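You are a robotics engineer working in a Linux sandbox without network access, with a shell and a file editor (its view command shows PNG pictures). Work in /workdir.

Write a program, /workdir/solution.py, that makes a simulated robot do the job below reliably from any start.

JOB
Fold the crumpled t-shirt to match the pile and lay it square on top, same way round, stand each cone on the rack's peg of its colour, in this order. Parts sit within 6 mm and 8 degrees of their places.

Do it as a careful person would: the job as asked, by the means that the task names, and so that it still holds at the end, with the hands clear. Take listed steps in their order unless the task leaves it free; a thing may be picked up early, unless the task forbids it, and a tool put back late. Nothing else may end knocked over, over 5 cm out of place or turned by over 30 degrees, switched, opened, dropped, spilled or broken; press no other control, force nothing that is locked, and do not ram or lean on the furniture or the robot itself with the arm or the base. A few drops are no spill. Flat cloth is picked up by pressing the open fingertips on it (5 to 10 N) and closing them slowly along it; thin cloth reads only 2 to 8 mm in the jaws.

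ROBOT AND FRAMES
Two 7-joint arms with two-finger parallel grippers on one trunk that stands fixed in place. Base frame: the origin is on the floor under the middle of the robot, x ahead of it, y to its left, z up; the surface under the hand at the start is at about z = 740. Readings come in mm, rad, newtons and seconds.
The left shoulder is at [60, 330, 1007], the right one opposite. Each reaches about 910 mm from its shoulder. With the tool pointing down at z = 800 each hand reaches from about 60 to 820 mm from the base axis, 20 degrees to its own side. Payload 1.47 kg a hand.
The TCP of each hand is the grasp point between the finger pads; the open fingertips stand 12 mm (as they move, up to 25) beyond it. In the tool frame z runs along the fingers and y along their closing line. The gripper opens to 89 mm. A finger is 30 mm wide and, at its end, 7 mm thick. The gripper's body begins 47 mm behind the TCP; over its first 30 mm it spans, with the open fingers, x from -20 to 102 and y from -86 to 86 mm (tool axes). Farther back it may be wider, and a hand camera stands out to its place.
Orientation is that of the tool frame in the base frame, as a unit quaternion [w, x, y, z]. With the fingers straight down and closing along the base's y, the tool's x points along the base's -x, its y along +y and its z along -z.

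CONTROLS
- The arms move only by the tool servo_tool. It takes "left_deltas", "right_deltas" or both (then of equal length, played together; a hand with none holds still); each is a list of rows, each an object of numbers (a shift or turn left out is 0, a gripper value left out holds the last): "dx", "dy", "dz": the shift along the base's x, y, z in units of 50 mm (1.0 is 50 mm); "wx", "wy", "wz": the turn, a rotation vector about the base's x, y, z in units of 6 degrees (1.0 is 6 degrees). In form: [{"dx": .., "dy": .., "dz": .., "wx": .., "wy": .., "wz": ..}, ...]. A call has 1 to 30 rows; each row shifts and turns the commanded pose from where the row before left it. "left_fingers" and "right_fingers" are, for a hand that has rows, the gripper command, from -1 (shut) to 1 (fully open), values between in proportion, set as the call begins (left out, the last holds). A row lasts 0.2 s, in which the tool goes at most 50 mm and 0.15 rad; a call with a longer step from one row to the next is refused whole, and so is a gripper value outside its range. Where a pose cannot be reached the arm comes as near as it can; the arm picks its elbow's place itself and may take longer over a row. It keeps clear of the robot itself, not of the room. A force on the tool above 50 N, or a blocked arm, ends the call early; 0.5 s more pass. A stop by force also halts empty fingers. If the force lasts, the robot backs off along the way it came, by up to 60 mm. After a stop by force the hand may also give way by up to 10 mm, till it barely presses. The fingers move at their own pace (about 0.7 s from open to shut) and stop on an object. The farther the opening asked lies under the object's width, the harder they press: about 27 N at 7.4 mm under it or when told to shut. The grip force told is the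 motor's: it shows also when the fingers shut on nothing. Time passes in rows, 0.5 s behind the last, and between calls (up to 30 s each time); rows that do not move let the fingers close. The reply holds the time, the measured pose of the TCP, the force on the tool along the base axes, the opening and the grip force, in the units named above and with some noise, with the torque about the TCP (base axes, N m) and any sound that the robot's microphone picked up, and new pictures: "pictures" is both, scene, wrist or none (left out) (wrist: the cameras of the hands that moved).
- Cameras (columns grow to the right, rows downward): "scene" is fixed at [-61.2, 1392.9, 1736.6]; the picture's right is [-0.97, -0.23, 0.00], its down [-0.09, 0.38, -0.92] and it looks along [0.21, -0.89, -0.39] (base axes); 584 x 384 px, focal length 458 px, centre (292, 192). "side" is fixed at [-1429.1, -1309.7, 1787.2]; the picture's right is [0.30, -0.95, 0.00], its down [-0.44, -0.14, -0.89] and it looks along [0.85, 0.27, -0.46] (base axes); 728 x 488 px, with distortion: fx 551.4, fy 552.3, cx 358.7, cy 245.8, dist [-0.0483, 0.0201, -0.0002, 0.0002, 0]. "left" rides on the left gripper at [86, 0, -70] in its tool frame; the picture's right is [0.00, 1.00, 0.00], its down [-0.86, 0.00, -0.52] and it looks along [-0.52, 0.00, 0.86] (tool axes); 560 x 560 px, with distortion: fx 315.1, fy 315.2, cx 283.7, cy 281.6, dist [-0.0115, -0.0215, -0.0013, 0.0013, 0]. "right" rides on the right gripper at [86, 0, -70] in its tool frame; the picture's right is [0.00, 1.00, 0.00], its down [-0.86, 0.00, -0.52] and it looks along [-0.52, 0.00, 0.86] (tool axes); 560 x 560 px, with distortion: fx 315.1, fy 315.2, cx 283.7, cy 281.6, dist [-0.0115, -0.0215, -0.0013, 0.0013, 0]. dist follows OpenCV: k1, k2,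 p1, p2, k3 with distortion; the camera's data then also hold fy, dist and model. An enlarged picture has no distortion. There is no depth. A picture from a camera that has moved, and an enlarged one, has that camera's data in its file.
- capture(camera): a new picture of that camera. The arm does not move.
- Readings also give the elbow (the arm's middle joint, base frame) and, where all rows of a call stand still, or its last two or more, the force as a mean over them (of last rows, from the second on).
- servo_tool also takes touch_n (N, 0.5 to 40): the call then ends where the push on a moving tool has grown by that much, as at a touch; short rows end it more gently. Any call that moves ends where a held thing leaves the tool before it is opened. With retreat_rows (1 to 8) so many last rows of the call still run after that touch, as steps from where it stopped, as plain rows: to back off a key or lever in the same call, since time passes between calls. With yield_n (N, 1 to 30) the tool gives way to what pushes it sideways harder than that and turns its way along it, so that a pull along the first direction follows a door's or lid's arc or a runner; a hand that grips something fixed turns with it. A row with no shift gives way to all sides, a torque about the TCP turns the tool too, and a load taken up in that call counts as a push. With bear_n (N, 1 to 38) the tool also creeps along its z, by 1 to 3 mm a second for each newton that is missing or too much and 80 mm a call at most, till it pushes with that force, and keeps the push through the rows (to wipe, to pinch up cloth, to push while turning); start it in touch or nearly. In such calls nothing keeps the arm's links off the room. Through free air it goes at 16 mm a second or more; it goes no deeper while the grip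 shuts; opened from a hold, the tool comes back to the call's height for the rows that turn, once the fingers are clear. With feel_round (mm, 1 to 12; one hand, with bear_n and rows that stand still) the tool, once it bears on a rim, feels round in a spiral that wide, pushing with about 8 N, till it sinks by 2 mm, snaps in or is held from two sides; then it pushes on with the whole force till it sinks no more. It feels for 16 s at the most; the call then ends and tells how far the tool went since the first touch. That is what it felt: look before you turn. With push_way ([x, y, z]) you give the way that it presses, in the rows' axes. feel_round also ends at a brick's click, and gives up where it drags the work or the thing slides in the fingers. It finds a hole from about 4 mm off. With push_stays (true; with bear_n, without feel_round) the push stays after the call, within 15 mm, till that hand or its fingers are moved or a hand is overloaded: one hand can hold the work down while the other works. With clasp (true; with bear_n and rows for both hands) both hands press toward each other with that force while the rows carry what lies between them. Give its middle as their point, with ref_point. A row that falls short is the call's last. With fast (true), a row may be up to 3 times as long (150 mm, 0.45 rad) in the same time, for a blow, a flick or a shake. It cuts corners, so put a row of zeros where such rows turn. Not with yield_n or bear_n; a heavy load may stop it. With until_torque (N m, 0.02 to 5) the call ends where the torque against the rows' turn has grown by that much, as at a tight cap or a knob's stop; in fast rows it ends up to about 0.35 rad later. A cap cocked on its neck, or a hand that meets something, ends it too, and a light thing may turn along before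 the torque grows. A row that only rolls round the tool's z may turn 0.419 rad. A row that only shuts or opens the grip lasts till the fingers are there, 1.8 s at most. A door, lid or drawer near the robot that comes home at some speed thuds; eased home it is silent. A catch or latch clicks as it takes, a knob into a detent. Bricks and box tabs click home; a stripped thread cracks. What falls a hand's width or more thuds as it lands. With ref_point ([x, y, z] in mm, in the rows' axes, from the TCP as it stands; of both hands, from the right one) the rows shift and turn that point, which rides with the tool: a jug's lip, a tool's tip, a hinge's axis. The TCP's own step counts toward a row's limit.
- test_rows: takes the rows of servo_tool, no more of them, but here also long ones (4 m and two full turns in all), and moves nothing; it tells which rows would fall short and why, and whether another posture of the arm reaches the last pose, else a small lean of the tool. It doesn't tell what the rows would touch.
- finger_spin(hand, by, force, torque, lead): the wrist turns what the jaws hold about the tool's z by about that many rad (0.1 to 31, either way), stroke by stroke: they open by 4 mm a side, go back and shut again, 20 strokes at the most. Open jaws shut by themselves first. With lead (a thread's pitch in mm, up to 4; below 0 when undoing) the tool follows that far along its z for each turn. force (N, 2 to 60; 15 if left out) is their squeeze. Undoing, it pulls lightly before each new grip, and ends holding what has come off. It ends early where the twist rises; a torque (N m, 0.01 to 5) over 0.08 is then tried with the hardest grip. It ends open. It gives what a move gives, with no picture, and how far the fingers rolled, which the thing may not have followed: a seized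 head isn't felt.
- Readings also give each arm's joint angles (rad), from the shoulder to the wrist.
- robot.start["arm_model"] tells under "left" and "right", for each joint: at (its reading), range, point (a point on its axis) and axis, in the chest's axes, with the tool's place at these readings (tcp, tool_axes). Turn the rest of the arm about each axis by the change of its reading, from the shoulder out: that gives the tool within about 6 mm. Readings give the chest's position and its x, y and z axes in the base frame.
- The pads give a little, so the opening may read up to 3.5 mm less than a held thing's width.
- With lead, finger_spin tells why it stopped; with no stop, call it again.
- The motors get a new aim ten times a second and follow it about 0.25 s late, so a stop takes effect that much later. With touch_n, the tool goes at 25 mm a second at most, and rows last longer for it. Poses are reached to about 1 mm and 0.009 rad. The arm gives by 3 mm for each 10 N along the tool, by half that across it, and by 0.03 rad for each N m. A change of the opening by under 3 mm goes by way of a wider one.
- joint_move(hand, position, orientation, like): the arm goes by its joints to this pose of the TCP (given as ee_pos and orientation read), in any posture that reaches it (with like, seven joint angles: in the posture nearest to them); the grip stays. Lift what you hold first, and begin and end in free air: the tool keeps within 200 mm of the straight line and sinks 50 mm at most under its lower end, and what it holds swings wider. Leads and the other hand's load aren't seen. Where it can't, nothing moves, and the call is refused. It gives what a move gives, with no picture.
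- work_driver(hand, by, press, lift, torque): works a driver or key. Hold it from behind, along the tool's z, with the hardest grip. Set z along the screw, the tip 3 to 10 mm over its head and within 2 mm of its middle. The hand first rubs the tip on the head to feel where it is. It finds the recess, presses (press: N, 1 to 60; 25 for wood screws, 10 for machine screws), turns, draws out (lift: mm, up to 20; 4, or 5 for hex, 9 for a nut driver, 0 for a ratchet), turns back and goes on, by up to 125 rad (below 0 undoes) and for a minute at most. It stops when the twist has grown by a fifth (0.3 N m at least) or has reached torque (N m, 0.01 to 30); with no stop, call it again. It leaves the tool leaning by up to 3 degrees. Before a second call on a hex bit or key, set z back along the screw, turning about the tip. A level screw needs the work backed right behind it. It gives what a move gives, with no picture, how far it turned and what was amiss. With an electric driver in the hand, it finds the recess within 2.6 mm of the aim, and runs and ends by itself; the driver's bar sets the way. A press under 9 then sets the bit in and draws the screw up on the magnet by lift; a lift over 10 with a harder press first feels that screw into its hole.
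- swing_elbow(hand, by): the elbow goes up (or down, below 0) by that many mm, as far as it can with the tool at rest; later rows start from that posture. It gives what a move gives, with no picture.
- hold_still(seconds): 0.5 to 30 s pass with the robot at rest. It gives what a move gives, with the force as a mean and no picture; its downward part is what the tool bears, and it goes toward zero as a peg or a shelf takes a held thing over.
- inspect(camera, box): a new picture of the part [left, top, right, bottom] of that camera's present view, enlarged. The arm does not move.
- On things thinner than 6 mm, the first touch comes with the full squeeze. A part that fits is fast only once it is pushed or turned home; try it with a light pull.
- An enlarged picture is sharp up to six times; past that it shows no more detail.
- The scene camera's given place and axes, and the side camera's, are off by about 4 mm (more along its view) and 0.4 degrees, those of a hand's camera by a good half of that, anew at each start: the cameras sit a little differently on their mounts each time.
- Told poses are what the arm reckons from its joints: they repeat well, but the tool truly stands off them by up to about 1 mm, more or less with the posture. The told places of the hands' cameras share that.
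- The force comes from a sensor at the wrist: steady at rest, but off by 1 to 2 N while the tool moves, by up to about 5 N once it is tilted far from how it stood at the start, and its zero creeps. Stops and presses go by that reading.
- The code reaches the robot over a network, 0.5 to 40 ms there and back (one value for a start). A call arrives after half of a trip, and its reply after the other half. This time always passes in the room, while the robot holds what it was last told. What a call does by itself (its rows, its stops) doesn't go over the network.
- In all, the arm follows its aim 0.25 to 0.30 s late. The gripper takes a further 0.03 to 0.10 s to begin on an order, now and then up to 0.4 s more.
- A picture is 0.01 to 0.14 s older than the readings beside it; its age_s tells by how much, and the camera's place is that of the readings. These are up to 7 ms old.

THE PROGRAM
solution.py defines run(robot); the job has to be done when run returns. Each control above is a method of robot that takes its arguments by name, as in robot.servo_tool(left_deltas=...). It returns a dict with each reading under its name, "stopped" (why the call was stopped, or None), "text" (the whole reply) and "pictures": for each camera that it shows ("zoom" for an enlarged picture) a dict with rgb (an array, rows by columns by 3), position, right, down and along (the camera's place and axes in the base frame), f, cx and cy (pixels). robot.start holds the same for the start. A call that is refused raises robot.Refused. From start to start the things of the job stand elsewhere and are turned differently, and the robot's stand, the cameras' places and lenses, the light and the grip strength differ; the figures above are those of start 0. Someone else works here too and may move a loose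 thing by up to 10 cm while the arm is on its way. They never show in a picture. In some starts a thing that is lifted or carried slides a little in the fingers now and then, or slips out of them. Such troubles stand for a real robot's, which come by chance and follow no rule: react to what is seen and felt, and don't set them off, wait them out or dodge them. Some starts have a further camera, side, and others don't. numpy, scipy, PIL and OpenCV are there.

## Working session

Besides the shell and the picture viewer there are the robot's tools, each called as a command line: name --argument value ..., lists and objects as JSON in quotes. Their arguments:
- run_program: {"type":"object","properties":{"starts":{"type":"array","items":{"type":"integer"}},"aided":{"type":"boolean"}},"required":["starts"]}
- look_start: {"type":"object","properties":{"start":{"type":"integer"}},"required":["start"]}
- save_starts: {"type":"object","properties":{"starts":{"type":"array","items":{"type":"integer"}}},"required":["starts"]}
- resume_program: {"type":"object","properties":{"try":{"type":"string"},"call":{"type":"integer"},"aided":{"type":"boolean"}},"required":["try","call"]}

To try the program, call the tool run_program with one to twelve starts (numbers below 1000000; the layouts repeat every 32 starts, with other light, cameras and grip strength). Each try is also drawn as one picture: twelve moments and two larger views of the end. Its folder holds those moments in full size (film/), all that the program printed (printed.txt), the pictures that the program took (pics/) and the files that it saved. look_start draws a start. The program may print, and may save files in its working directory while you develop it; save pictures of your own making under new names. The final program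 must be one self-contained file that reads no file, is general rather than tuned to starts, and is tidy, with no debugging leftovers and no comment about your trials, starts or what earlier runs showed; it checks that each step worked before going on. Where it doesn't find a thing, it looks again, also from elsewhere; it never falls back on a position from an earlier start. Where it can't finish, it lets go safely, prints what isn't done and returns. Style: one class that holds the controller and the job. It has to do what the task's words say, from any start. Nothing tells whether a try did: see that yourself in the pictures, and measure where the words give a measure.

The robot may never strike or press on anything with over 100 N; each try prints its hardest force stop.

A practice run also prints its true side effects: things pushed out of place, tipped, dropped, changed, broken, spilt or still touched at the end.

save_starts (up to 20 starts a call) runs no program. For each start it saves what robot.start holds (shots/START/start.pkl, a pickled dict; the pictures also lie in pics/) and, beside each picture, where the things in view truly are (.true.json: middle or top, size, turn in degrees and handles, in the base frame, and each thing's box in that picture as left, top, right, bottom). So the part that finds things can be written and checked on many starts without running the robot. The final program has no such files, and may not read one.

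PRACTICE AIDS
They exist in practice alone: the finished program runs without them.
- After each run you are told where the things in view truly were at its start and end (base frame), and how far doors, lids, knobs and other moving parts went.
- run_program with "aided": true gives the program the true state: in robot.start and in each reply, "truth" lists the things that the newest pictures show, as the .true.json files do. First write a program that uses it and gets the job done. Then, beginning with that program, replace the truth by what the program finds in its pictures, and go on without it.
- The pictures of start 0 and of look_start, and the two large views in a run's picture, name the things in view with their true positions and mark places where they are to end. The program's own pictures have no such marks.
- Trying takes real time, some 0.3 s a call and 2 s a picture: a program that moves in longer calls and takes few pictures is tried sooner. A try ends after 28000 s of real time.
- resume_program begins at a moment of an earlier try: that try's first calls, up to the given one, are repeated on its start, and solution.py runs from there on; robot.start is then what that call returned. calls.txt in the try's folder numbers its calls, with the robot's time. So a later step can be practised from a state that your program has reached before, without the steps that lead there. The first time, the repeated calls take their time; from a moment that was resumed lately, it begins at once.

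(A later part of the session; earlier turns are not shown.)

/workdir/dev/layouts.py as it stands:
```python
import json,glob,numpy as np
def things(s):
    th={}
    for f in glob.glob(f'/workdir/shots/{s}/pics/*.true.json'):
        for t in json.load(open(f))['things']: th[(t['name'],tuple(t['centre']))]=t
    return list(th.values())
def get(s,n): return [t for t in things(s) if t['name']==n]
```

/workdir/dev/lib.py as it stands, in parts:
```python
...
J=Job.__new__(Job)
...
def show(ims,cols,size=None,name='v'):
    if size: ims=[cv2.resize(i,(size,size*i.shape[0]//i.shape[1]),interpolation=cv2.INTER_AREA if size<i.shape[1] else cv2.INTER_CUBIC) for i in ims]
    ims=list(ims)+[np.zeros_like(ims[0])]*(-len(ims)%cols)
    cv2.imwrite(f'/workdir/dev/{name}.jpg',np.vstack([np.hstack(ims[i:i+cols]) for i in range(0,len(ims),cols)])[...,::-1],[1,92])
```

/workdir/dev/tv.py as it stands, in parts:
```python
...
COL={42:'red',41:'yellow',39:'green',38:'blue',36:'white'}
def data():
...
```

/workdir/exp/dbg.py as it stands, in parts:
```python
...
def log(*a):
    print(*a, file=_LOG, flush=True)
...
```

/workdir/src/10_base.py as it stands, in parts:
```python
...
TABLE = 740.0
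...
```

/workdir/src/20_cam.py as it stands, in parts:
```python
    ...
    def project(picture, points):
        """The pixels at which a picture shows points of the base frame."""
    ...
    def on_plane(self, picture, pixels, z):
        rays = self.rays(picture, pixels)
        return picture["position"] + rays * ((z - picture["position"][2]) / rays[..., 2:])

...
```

```bash
cd /workdir && cat exp/e13.py && cat dev/tv.py dev/lib.py dev/grid.py
```

```text
STARTS = {5: [481, 430], 8: [457, 350], 9: [369, 164], 11: [350, 471], 14: [420, 408], 22: [417, 324], 28: [426, 508], 17: [453, 357], 30: [378, 578], 12: [430, 485], 24: [494, 258], 13: [417, 111]}
def side_view(j, name):
    j.travel({'left': reach_pose('left', [j.pile[0][0], j.pile[0][1] - 240, 860], 0.5 * math.pi, (0, 0.45))})
    cv2.imwrite(name + '.png', j.call('capture', camera='left')['pictures']['left']['rgb'][::-1, ::-1, ::-1][100:400, 130:430])
def run(robot):
    j = Job(robot)
    first = survey(j)
    var = int(np.argmin([np.linalg.norm(j.pile[0] - p) for p in STARTS.values()]))
    pick = lambda *v: v[var % len(v)]
    j.drag_lift, j.twist, j.sweep = 200, pick(1.3, 1.3, 1.3, 1.9), 50
    j.hem_depth, j.hem_open = 9, 27
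    j.peel = pick([(10, 60), (130, 210), (400, 290), (420, 455)], [(10, 40), (200, 170), (440, 200), (450, 330), (400, 455)], [(10, 150), (260, 330), (330, 455)])
    j.half_fold, j.half_hem = pick(86, 90), 88
    j.skew, j.extra_pull, j.arc = pick(0.0, 0.0, -0.1, 0.1), 0, 0.7
    j.corner_arc, j.corner_lean = 0.8, 0.7
    j.hem_arc = 0.6
    j.spread_up, j.spread_z = pick((0.3, 30.0), (0.6, 14.0), (1.0, 40.0), (0.6, 40.0))
    j.pack_depth, j.pack_open, j.pack_inset, j.pack_lean, j.pack_ease = 14, 44, 22, 0.4, 4
    j.overshoot, j.pack_z, j.pack_release, j.pack_stroke, j.pack_short = 10, 12, 24, 14, 4
    log('variant', var, {k: v for k, v in vars(j).items() if k.startswith(('peel', 'spread', 'twist', 'half', 'skew'))})
    try:
        o = j.shirt_in(first)
        goal = j.drag_out(j.find_shirt(o.mean(0)))
        o = j.find_shirt(goal + [220, 170]); save(j, 'b_drag', centre=(o.min(0) + o.max(0)) / 2, marks=o[j.corners(o)])
        spot = [j.edge + 255, j.lane]
        corners = o[j.corners(o)]
        right = min(corners, key=lambda c: np.linalg.norm(c - goal))
        left = max(corners, key=lambda c: np.linalg.norm(c - right) + 0.15 * c[0])
        for attempt in range(3):
            j.lay_by_sleeves(o, left, right)
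            o = j.find_shirt(spot); save(j, 'c_lay1' + 'b' * attempt, marks=o[j.corners(o)])
            hems = j.straight_sides(o, 275, 325)
            log('hems', [(np.round(a), np.round(b), round(np.linalg.norm(a - b))) for a, b in j.straight_sides(o, 200, 325)])
            hems = [h for h in hems if h[0][1] - h[1][1] > 200]
            if hems: break
            corners = o[j.corners(o)]
            corners = corners[corners[:, 0] > o[:, 0].max() - 130]
            left, right = (max(corners, key=lambda c: side * c[1] - 0.4 * c[0]) for side in (1, -1))
        else:
            raise Trouble('no hem')
        left, right = min(hems, key=lambda h: h[0][0] + h[1][0])
        collar = j.lay_by_hem(left, right)
        o = j.find_shirt(spot)
        frame = j.fit_shirt(o, collar, 0.0)
        save(j, 'd_lay2', marks=frame[0] + resampled(SHIRT, 8) @ np.array([frame[1], across(frame[1])]))
        box = frame[0] + resampled(np.array([[0, -94], [0, 94], [429, 94], [429, -94]]), 10) @ np.array([frame[1], across(frame[1])])
        ends = [j.sleeve_end(o, frame, side) for side in (1, -1)]
        log('frame', frame, 'ends', ends)
        if min(e[1] for e in ends) < 212:
            j.spread_sleeves(o, frame)
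            o = j.find_shirt(spot)
            frame = j.fit_shirt(o, frame[0], bearing(frame[1]))
            save(j, 'd_spread', marks=frame[0] + resampled(SHIRT, 8) @ np.array([frame[1], across(frame[1])]))
            log('frame', frame, 'ends', [j.sleeve_end(o, frame, side) for side in (1, -1)])
        j.fold_lean, j.stroke = 0.4, 18
        for h in HANDS: j.fold_sleeve(h, o, frame)
        o = j.find_shirt(spot); save(j, 'e_half', marks=box)
        for h in HANDS: j.fold_hem_corner(h, o, frame)
        o = j.find_shirt(spot); save(j, 'f_sides', marks=box)
        j.fold_across(o, (frame[0], -frame[1]), 66, -228, 19)
        mid = frame[0] + frame[1] * 345
        o = j.shirt_in(j.look_at(mid), TABLE + 14); save(j, 'g_pack', marks=box, centre=mid, half=170, z=754)
        log('pack', j.pack_frame(o, frame[1]))
        j.lay_on_pile(o, frame[1])
        marks = resampled(j.pile_box(0)[[0, 2, 6, 4], :2], 10)
        j.look_at(j.pile[0], hand='left'); save(j, 'h_pile', centre=j.pile[0], half=170, z=PILE_TOP + 14, marks=marks)
        side_view(j, 'i_side')
    except Trouble as e:
        log('TROUBLE', e); print(e)
exec(open('/workdir/dev/lib.py').read())
from layouts import get
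import time
COL={42:'red',41:'yellow',39:'green',38:'blue',36:'white'}
def data():
    for f in sorted(glob.glob('/workdir/runs/009_start*/data.pkl')):
        d=pickle.load(open(f,'rb')); s=int(f.split('start')[1].split('/')[0])
        T=list({(t['name'],tuple(t['centre'])):t for k in ('right','cones','rack') for t in d[k][1]}.values())
        for k in ('right','cones'): yield f'9.{s}{k[0]}',d[k][0],T
    for f in sorted(glob.glob('/workdir/runs/01[14]_start*/pics/001_right.png')):
        s=int(f.split('start')[1].split('/')[0])
        if f.count('014') and s!=1: continue
        yield f'11.{s}',load(f[:-4]),get(s,'peg rack')+get(s,'batch thread cone')
if __name__=='__main__':
  for name,p,T in data():
    near=J.on_plane(p,np.array([p['cx'],p['cy']]),TABLE)[:2].round()
    t0=time.time(); J.rack=J.rack_in(p,near); J.edge=min(t['centre'][0] for t in T if 'batch' in t['name'])-20
    C={COL[int(t['size'][0])]:t for t in T if 'batch' in t['name']}
    out=name+':'
    def f(k,c):
        t=C.get(c); e=np.linalg.norm((k.base+k.axis*42.5)[:2]-t['centre'][:2]) if t else 999; tilt=math.degrees(math.acos(k.axis[2]))
        bad=e>14 or abs(tilt-t['tilt'])>30
        if tilt>50 and not bad and abs(wrap(bearing(k.axis)-math.radians(t['yaw']-90)))>0.2: return ' %s:FLIP%.0f(%.2f)'%(c[0],math.degrees(wrap(bearing(k.axis)-math.radians(t['yaw']-90))),k.score)
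        return ' %s%s%s(%.2f,%.2f)'%('BAD' if bad else '',c[0].upper() if tilt>50 else c[0],'' if bad or abs(tilt-t['tilt'])<4 else '~%.0f/%.0f'%(tilt,t['tilt']),k.score,J.colour_share(p,k)) if bad or abs(tilt-t['tilt'])>=4 or k.score<0.3 or J.colour_share(p,k)<0.85 or tilt>50 else ''
    F=J.standing_in(p,near)
    for k in F:
        if J.on_table(k.base): out+=f(k,k.colour)
    for c in C:
        if C[c]['tilt']>50 or c=='white': out+=''.join(f(k,c) for k in J.lying_in(p,near,c))
    print(out,'%.1fs'%(time.time()-t0))
import glob,pickle,json,cv2,numpy as np,math,sys
sys.path.insert(0,'/workdir/dev')
exec(compile(''.join(open(f).read() for f in sorted(glob.glob('/workdir/src/[0-8]*.py'))),'src','exec'))
J=Job.__new__(Job)
def load(path):
    d=json.load(open(path+'.json')); d['rgb']=cv2.imread(path+'.png')[...,::-1].copy()
    for k in ('position','right','down','along'): d[k]=np.array(d[k],float)
    return d
def show(ims,cols,size=None,name='v'):
    if size: ims=[cv2.resize(i,(size,size*i.shape[0]//i.shape[1]),interpolation=cv2.INTER_AREA if size<i.shape[1] else cv2.INTER_CUBIC) for i in ims]
    ims=list(ims)+[np.zeros_like(ims[0])]*(-len(ims)%cols)
    cv2.imwrite(f'/workdir/dev/{name}.jpg',np.vstack([np.hstack(ims[i:i+cols]) for i in range(0,len(ims),cols)])[...,::-1],[1,92])
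import sys,cv2,numpy as np,glob,os
# grid.py RUNPREFIX size name... : one row per start (T=1 env: one column per start)
runs=sorted(sum([glob.glob('/workdir/runs/'+p+'*') for p in sys.argv[1].split(',')],[]),key=lambda r:(r.split('/')[-1][:3],len(r),r)); size=int(sys.argv[2]); rows=[]
for run in runs:
    ims=[]
    for n in sys.argv[3:]:
        fs=sorted(glob.glob(f'{run}/pics/{n}.png')+glob.glob(f'{run}/{n}.png')+glob.glob(f'{run}/{n}.jpg'))
        for f in fs or [None]:
            o=np.zeros((size,size,3),np.uint8)
            if f:
                im=cv2.imread(f); s=size/max(im.shape[:2]); im=cv2.resize(im,None,fx=s,fy=s,interpolation=cv2.INTER_AREA if s<1 else cv2.INTER_CUBIC)
                o[:im.shape[0],:im.shape[1]]=im[:size,:size]; cv2.putText(o,run.split('start')[-1]+' '+os.path.basename(f)[:-4],(3,14),0,0.5,(0,255,255),1)
            ims.append(o)
    rows.append(ims)
n=max(map(len,rows)); rows=[r+[np.zeros((size,size,3),np.uint8)]*(n-len(r)) for r in rows]
if os.environ.get('C'):
    c=int(os.environ['C']); f=sum(rows,[]); f+=[np.zeros((size,size,3),np.uint8)]*(-len(f)%c); rows=[f[i:i+c] for i in range(0,len(f),c)]
elif os.environ.get('T'): rows=list(zip(*rows))
out=np.vstack([np.hstack(r) for r in rows]); cv2.imwrite('/workdir/dev/v.jpg',out,[1,90]); print(out.shape)
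```

```bash
cd /workdir && cat dev/layouts.py && cat > dev/tl.py <<'E'
exec(open('/workdir/dev/tv.py').read().split("if __name__")[0])
ims=[]
for name,p,T in data():
    C={COL[int(t['size'][0])]:t for t in T if 'batch' in t['name']}
    near=J.on_plane(p,np.array([p['cx'],p['cy']]),TABLE)[:2].round()
    for c,t in C.items():
        if t['tilt']>50:
            px=J.project(p,t['centre']).astype(int)
            if px.min()<20 or px.max()>540: continue
            im=cv2.resize(np.pad(p['rgb'],((50,50),(50,50),(0,0)))[px[1]:px[1]+100,px[0]:px[0]+100],(300,300),interpolation=cv2.INTER_CUBIC)
            cv2.putText(im,f"{name} {c} {t['yaw']:.0f} {t['tilt']:.0f}",(3,14),0,0.5,(255,255,0),1)
            ims.append(im); print(name,c,{k:v for k,v in t.items() if k not in('name','box')})
show(ims,4)
E
python3 dev/tl.py
```

```text
import json,glob,numpy as np
def things(s):
    th={}
    for f in glob.glob(f'/workdir/shots/{s}/pics/*.true.json'):
        for t in json.load(open(f))['things']: th[(t['name'],tuple(t['centre']))]=t
    return list(th.values())
def get(s,n): return [t for t in things(s) if t['name']==n]
9.1r green {'centre': [311.0, -154.0, 756.0], 'size': [39.0, 39.0, 85.0], 'yaw': 4.0, 'tilt': 94, 'foot_top_z': [726.0, 786.0]}
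9.1r white {'centre': [279.0, -499.0, 755.0], 'size': [36.0, 36.0, 85.0], 'yaw': 179.0, 'tilt': 94, 'foot_top_z': [731.0, 779.0]}
9.1c green {'centre': [311.0, -154.0, 756.0], 'size': [39.0, 39.0, 85.0], 'yaw': 4.0, 'tilt': 94, 'foot_top_z': [726.0, 786.0]}
9.1c white {'centre': [279.0, -499.0, 755.0], 'size': [36.0, 36.0, 85.0], 'yaw': 179.0, 'tilt': 94, 'foot_top_z': [731.0, 779.0]}
9.13r green {'centre': [349.0, -487.0, 756.0], 'size': [39.0, 39.0, 85.0], 'yaw': 7.0, 'tilt': 94, 'foot_top_z': [730.0, 782.0]}
9.13c green {'centre': [349.0, -487.0, 756.0], 'size': [39.0, 39.0, 85.0], 'yaw': 7.0, 'tilt': 94, 'foot_top_z': [730.0, 782.0]}
9.17r blue {'centre': [396.0, -268.0, 756.0], 'size': [38.0, 38.0, 85.0], 'yaw': 175.0, 'tilt': 94, 'foot_top_z': [727.0, 785.0]}
9.17c blue {'centre': [396.0, -268.0, 756.0], 'size': [38.0, 38.0, 85.0], 'yaw': 175.0, 'tilt': 94, 'foot_top_z': [727.0, 785.0]}
9.18r green {'centre': [415.0, -159.0, 757.0], 'size': [39.0, 39.0, 85.0], 'yaw': -151.0, 'tilt': 94, 'foot_top_z': [731.0, 782.0]}
9.18c green {'centre': [415.0, -159.0, 757.0], 'size': [39.0, 39.0, 85.0], 'yaw': -151.0, 'tilt': 94, 'foot_top_z': [731.0, 782.0]}
9.20r green {'centre': [458.0, -349.0, 757.0], 'size': [39.0, 39.0, 85.0], 'yaw': -10.0, 'tilt': 94, 'foot_top_z': [726.0, 787.0]}
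9.20r white {'centre': [309.0, -368.0, 755.0], 'size': [36.0, 36.0, 85.0], 'yaw': -122.0, 'tilt': 94, 'foot_top_z': [731.0, 779.0]}
9.20c green {'centre': [458.0, -349.0, 757.0], 'size': [39.0, 39.0, 85.0], 'yaw': -10.0, 'tilt': 94, 'foot_top_z': [726.0, 787.0]}
9.20c white {'centre': [309.0, -368.0, 755.0], 'size': [36.0, 36.0, 85.0], 'yaw': -122.0, 'tilt': 94, 'foot_top_z': [731.0, 779.0]}
9.26r green {'centre': [550.0, -429.0, 756.0], 'size': [39.0, 39.0, 85.0], 'yaw': 83.0, 'tilt': 94, 'foot_top_z': [726.0, 786.0]}
9.26r blue {'centre': [397.0, -598.0, 756.0], 'size': [38.0, 38.0, 85.0], 'yaw': -174.0, 'tilt': 94, 'foot_top_z': [731.0, 781.0]}
9.26c green {'centre': [550.0, -429.0, 756.0], 'size': [39.0, 39.0, 85.0], 'yaw': 83.0, 'tilt': 94, 'foot_top_z': [726.0, 786.0]}
9.26c blue {'centre': [397.0, -598.0, 756.0], 'size': [38.0, 38.0, 85.0], 'yaw': -174.0, 'tilt': 94, 'foot_top_z': [731.0, 781.0]}
9.31r yellow {'centre': [297.0, -490.0, 757.0], 'size': [41.0, 41.0, 85.0], 'yaw': 146.0, 'tilt': 94, 'foot_top_z': [730.0, 784.0]}
9.31c yellow {'centre': [297.0, -490.0, 757.0], 'size': [41.0, 41.0, 85.0], 'yaw': 146.0, 'tilt': 94, 'foot_top_z': [730.0, 784.0]}
11.1 green {'centre': [311.0, -154.0, 756.0], 'size': [39.0, 39.0, 85.0], 'yaw': 4.0, 'tilt': 94, 'foot_top_z': [726.0, 786.0]}
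11.1 white {'centre': [279.0, -499.0, 755.0], 'size': [36.0, 36.0, 85.0], 'yaw': 179.0, 'tilt': 94, 'foot_top_z': [731.0, 779.0]}
11.13 green {'centre': [349.0, -487.0, 756.0], 'size': [39.0, 39.0, 85.0], 'yaw': 7.0, 'tilt': 94, 'foot_top_z': [730.0, 782.0]}
11.17 blue {'centre': [396.0, -268.0, 756.0], 'size': [38.0, 38.0, 85.0], 'yaw': 175.0, 'tilt': 94, 'foot_top_z': [727.0, 785.0]}
11.1 green {'centre': [311.0, -154.0, 756.0], 'size': [39.0, 39.0, 85.0], 'yaw': 4.0, 'tilt': 94, 'foot_top_z': [726.0, 786.0]}
11.1 white {'centre': [279.0, -499.0, 755.0], 'size': [36.0, 36.0, 85.0], 'yaw': 179.0, 'tilt': 94, 'foot_top_z': [731.0, 779.0]}
```

View /workdir/dev/v.jpg

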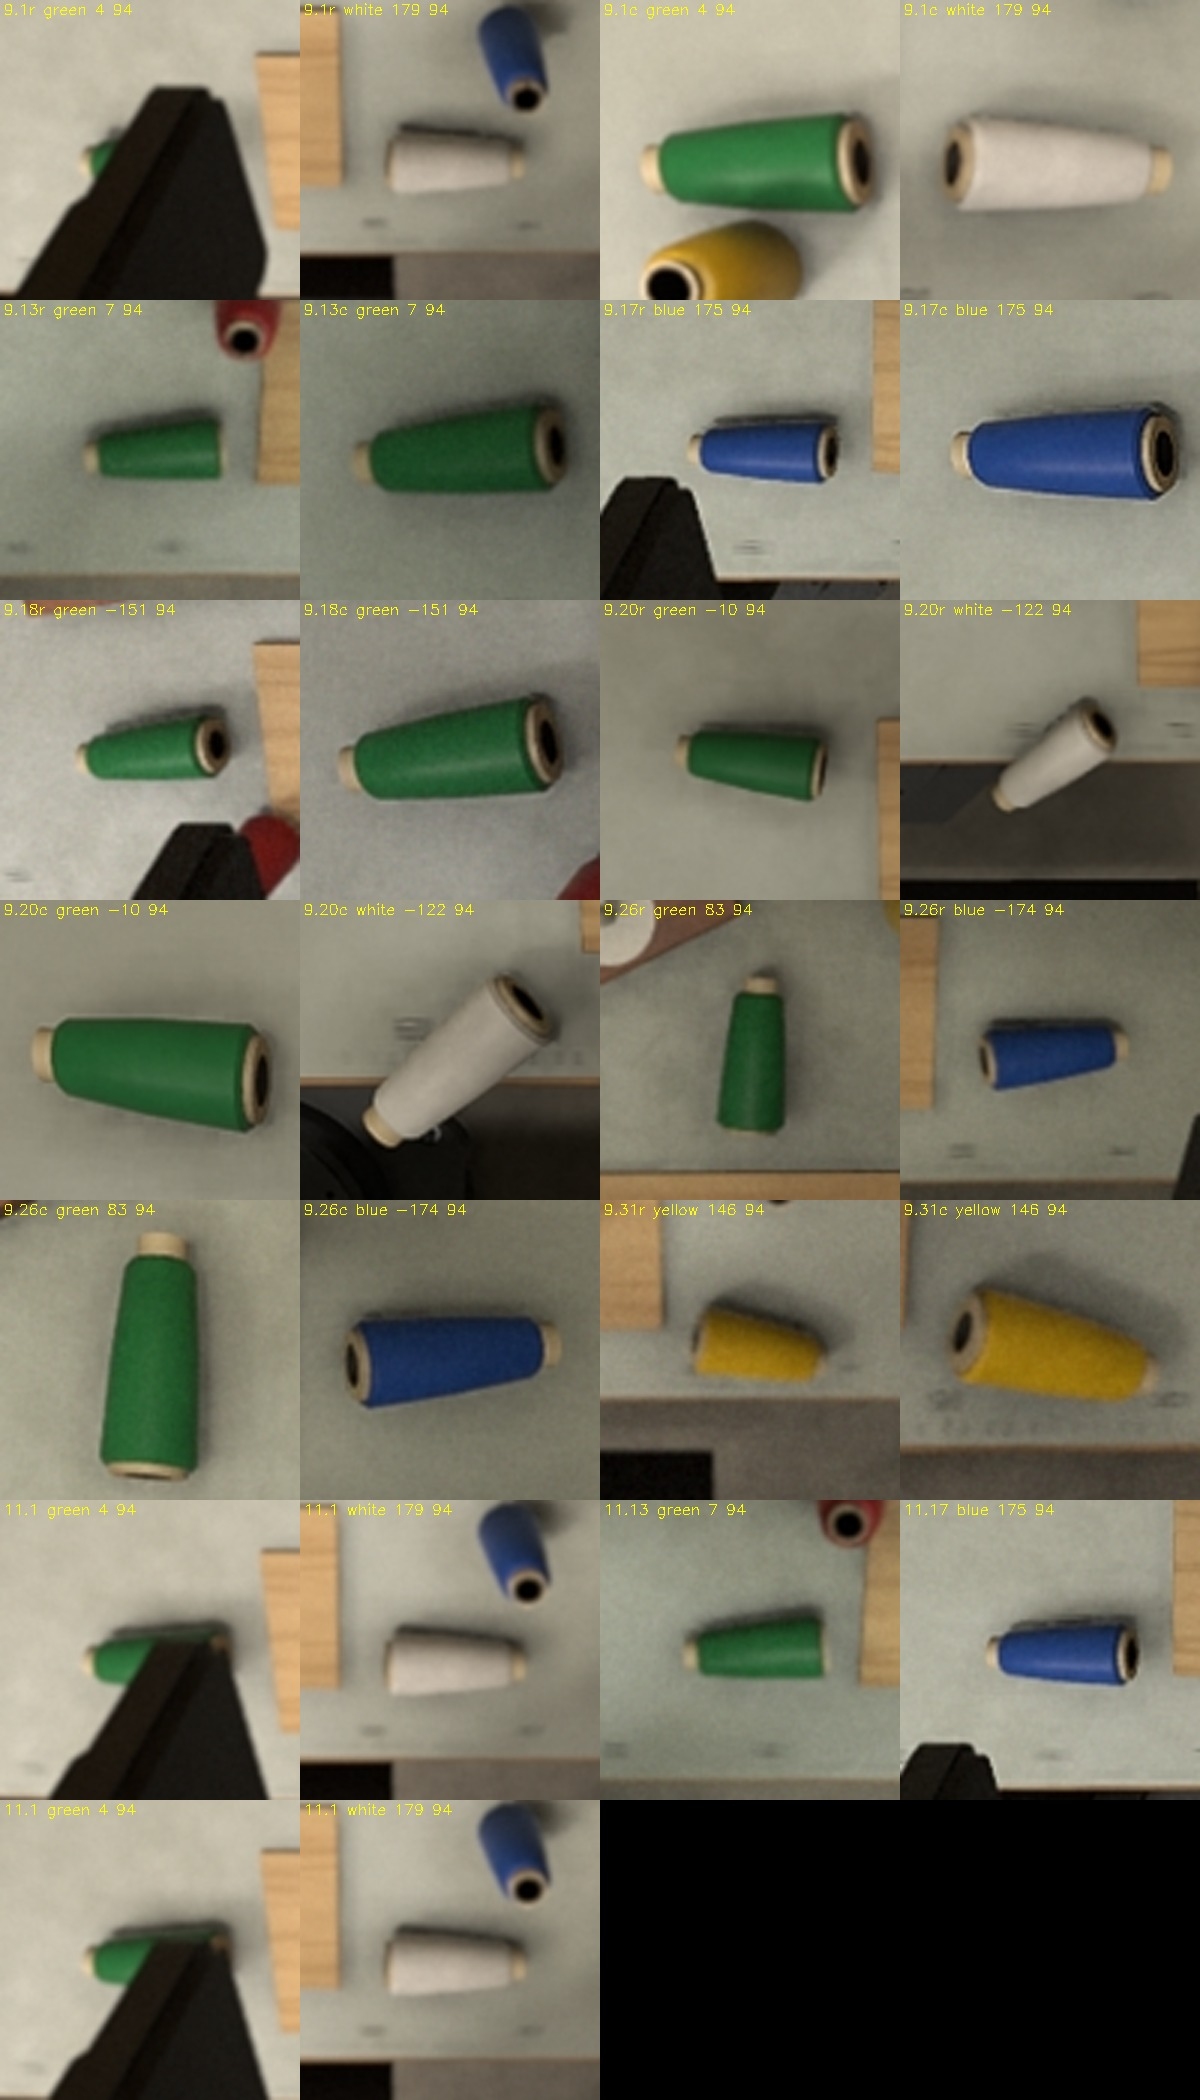

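```bash
cd /workdir && cat > dev/tw.py <<'E'
exec(open('/workdir/dev/tv.py').read().split("if __name__")[0])
ims=[]
for name,p,T in data():
    if name not in ('9.1r','9.1c','9.20r','9.20c','9.26r','9.18r','9.31r','11.1','9.13r'): continue
    r,g,b=np.moveaxis(np.log(cv2.GaussianBlur(p['rgb'].astype(np.float32),(0,0),1.2)+8),-1,0)
    m=r+b-2*g; w=r-b
    med=np.median(m[(g>4.3)])
    im=np.dstack([np.clip((m-med)*1200,0,255)*(g>4.3)*(abs(w-np.median(w))<0.15)]*3).astype(np.uint8)
    ims+=[p['rgb'],im]
show(ims[:16],4,400)
E
python3 dev/tw.py
```

```text
(no output)
```

View /workdir/dev/v.jpg

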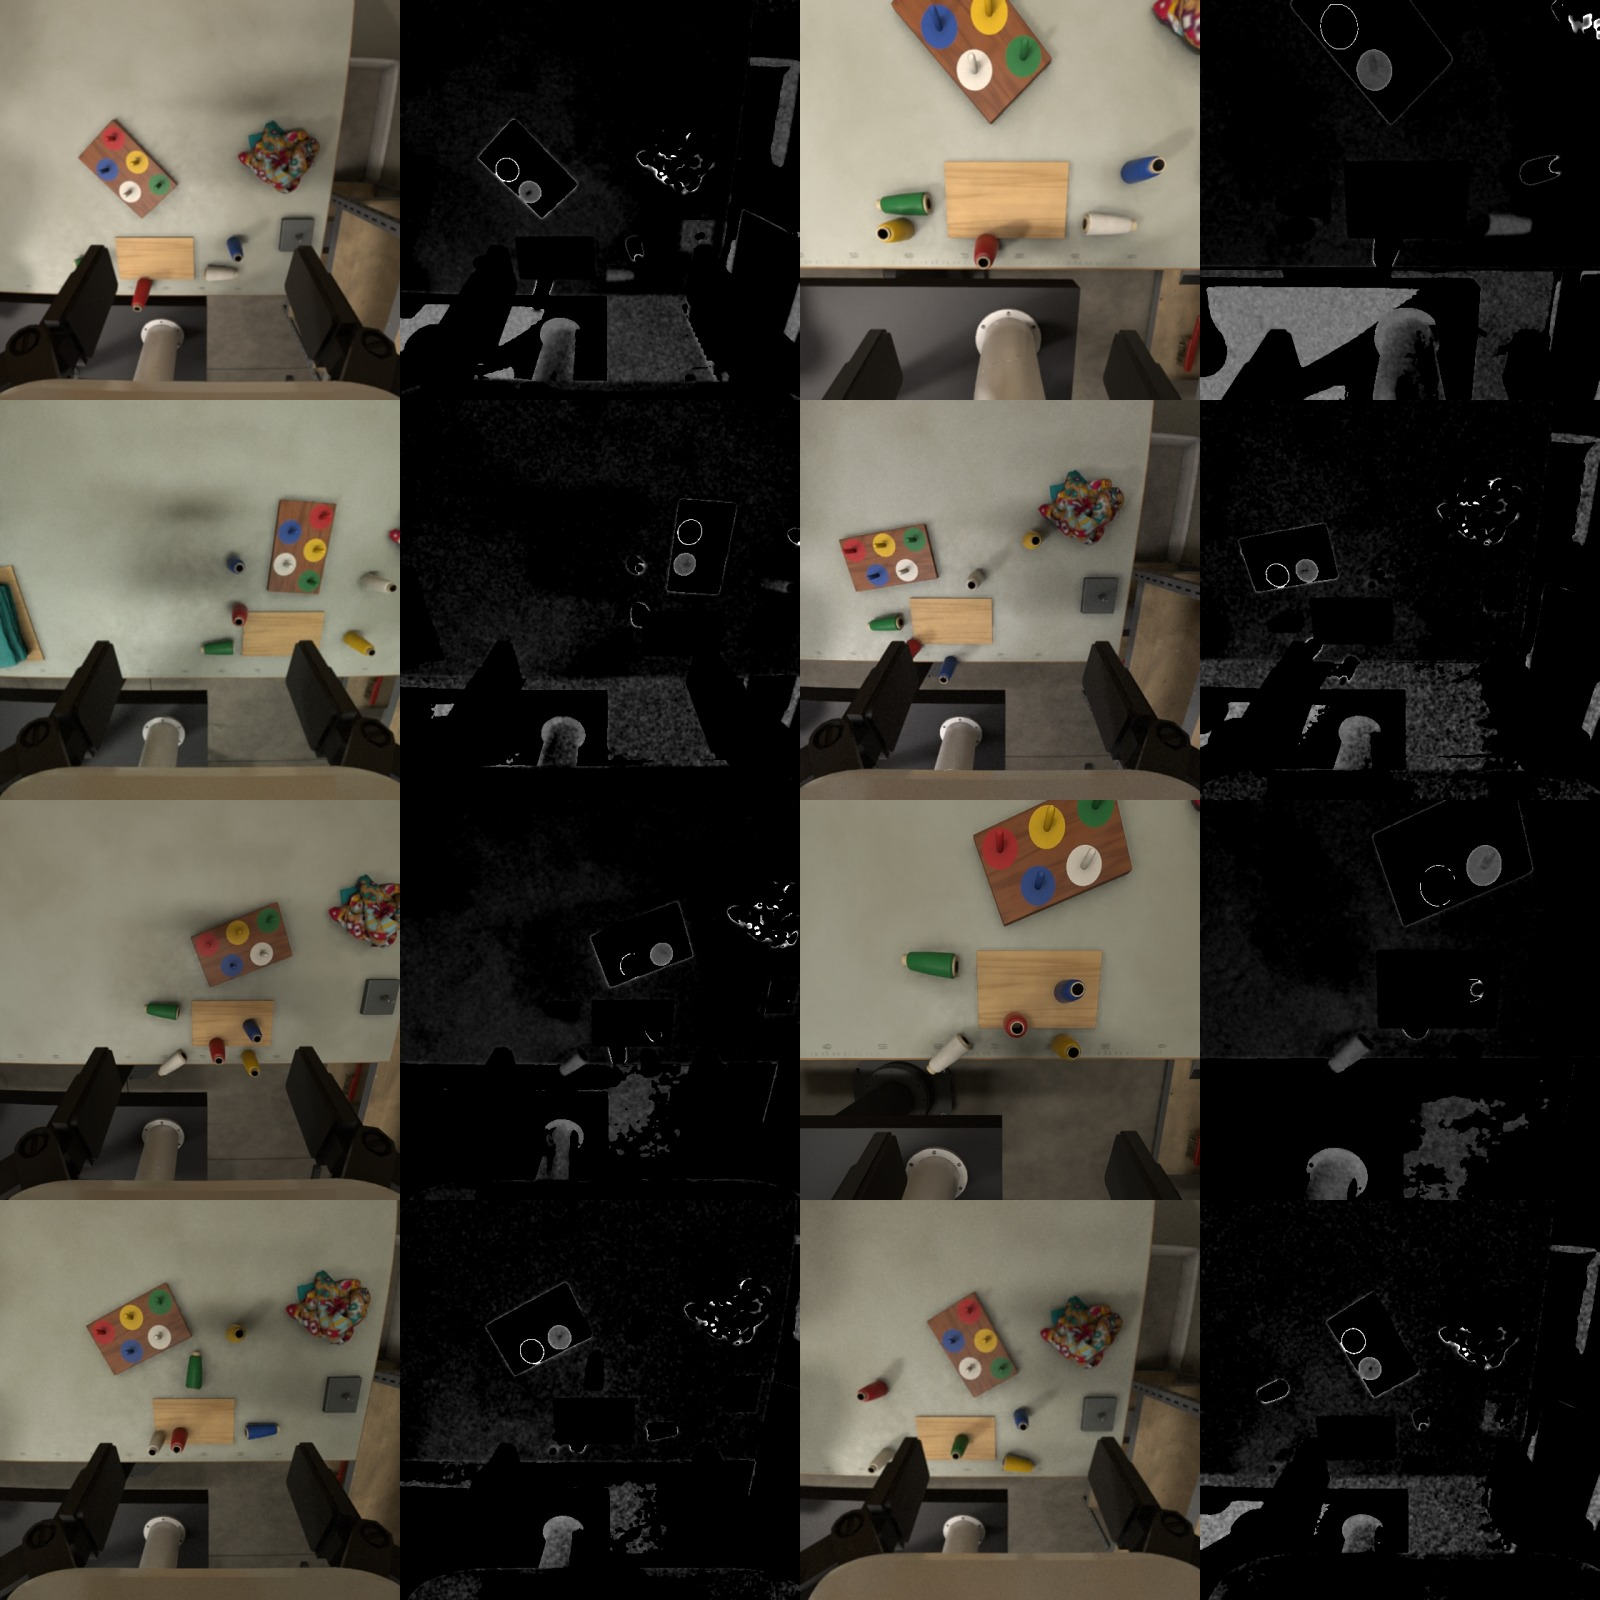

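```bash
cd /workdir && python3 - <<'E'
import sys; sys.path.insert(0,'dev')
from layouts import *
names=set()
for s in range(32):
    T=things(s); names|={t['name'] for t in T}
    sh=[t for t in T if t['name']=='teal t-shirt']; rk=get(s,'peg rack'); cs=get(s,'batch thread cone')
    pile=[t for t in T if 'pile' in t['name'] or 'folded' in t['name']]
    print(s,'shirt',[t['centre'][:2] for t in sh][:1],'pile',[t['centre'][:2] for t in pile][:1],'rack',[t['centre'][:2] for t in rk],' '.join('%d,%d%s'%(*t['centre'][:2],'' if t['tilt']<3 else '/%d'%t['tilt']) for t in cs))
print(names)
E
```

```text
0 shirt [[755.0, 465.0]] pile [[410.0, 373.0]] rack [[604.0, -311.0]] 505,-545 346,-458 376,-222 310,-146 306,-356
1 shirt [[686.0, 506.0]] pile [[360.0, 468.0]] rack [[551.0, -276.0]] 236,-291/11 270,-145 311,-154/94 364,-531 279,-499/94
2 shirt [[720.0, 318.0]] pile [[428.0, 299.0]] rack [[626.0, -434.0]] 393,-318 270,-353 404,-633 473,-441 493,-349
3 shirt [[767.0, 377.0]] pile [[473.0, 330.0]] rack [[618.0, -419.0]] 434,-639 356,-228 308,-400 417,-413 520,-639
4 shirt [[712.0, 161.0]] pile [[421.0, 113.0]] rack [[580.0, -593.0]] 502,-792 338,-487 397,-636 366,-846 430,-732
5 shirt [[800.0, 443.0]] pile [[481.0, 430.0]] rack [[648.0, -407.0]] 333,-414/10 376,-494/13 492,-535 427,-226 478,-426
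6 shirt [[745.0, 177.0]] pile [[469.0, 159.0]] rack [[674.0, -616.0]] 380,-427 341,-743 449,-793 471,-710 479,-527
7 shirt [[737.0, 425.0]] pile [[392.0, 326.0]] rack [[570.0, -395.0]] 292,-486/16 338,-597 403,-388 494,-232 260,-322
8 shirt [[753.0, 407.0]] pile [[457.0, 350.0]] rack [[670.0, -506.0]] 465,-563 392,-324 438,-638 527,-347 369,-388
9 shirt [[648.0, 185.0]] pile [[369.0, 164.0]] rack [[543.0, -518.0]] 300,-502/10 387,-506/12 436,-683 470,-840 218,-605
10 shirt [[696.0, 523.0]] pile [[387.0, 447.0]] rack [[491.0, -312.0]] 243,-105 440,-499 370,-179 253,-490 282,-358
11 shirt [[663.0, 536.0]] pile [[350.0, 471.0]] rack [[527.0, -266.0]] 343,-164 306,-300 264,-227 516,-479 442,-450
12 shirt [[725.0, 581.0]] pile [[430.0, 485.0]] rack [[589.0, -339.0]] 261,-397 323,-418 489,-499 406,-198 578,-116
13 shirt [[691.0, 151.0]] pile [[417.0, 111.0]] rack [[598.0, -675.0]] 448,-535/11 370,-838 349,-487/94 565,-524 522,-853
14 shirt [[713.0, 476.0]] pile [[420.0, 408.0]] rack [[603.0, -389.0]] 303,-245/12 295,-506 305,-402/11 410,-534 451,-408
15 shirt [[749.0, 195.0]] pile [[469.0, 139.0]] rack [[651.0, -491.0]] 485,-565 458,-481/11 400,-764 370,-413 616,-736
16 shirt [[749.0, 454.0]] pile [[464.0, 365.0]] rack [[673.0, -367.0]] 347,-212 436,-601 503,-275 412,-460 324,-459
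17 shirt [[790.0, 410.0]] pile [[453.0, 357.0]] rack [[676.0, -446.0]] 345,-484 429,-502 547,-492 396,-268/94 412,-598
18 shirt [[755.0, 484.0]] pile [[469.0, 447.0]] rack [[575.0, -188.0]] 346,-217/13 618,-518 415,-159/94 302,-315 529,-389
19 shirt [[640.0, 377.0]] pile [[368.0, 324.0]] rack [[559.0, -484.0]] 287,-234 219,-429 279,-576 377,-452 303,-299
20 shirt [[793.0, 303.0]] pile [[456.0, 241.0]] rack [[609.0, -540.0]] 362,-486 326,-570 458,-349/94 415,-569 309,-368/94
21 shirt [[689.0, 522.0]] pile [[421.0, 486.0]] rack [[601.0, -131.0]] 546,-392 457,-458 423,-124 410,-216 308,-51
22 shirt [[745.0, 364.0]] pile [[417.0, 324.0]] rack [[616.0, -372.0]] 372,-322 365,-469 349,-401 273,-538 487,-660
23 shirt [[772.0, 370.0]] pile [[464.0, 323.0]] rack [[645.0, -311.0]] 336,-484/11 498,-261 350,-598 403,-494 477,-367
24 shirt [[825.0, 309.0]] pile [[494.0, 258.0]] rack [[721.0, -456.0]] 366,-528 490,-534 511,-440 589,-719 446,-362
25 shirt [[759.0, 377.0]] pile [[412.0, 290.0]] rack [[555.0, -339.0]] 370,-597/10 282,-257 380,-328 485,-655 553,-512
26 shirt [[760.0, 421.0]] pile [[452.0, 369.0]] rack [[639.0, -304.0]] 385,-389 632,-520 550,-429/94 397,-598/94 378,-334
27 shirt [[735.0, 583.0]] pile [] rack [[609.0, -323.0]] 511,-144 477,-486 403,-144 274,-309 350,-297
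28 shirt [[706.0, 592.0]] pile [] rack [[607.0, -251.0]] 348,-216 262,-357 313,-85 476,-449 493,-319/82
29 shirt [[794.0, 260.0]] pile [[515.0, 191.0]] rack [[684.0, -598.0]] 392,-608/10 424,-747 513,-445/11 383,-367 618,-759
30 shirt [[646.0, 654.0]] pile [[378.0, 578.0]] rack [[554.0, -91.0]] 284,-105/11 414,-353 324,-382 284,-223 221,-124
31 shirt [[707.0, 526.0]] pile [[403.0, 436.0]] rack [[601.0, -380.0]] 503,-142 297,-490/94 365,-340 434,-492 323,-135
{'batch thread cone', 't-shirt board', 'thread board', 'teal t-shirt', 'folded teal t-shirt', 'peg rack', 'elastic spindle', 'hemmed pair of shorts'}
```

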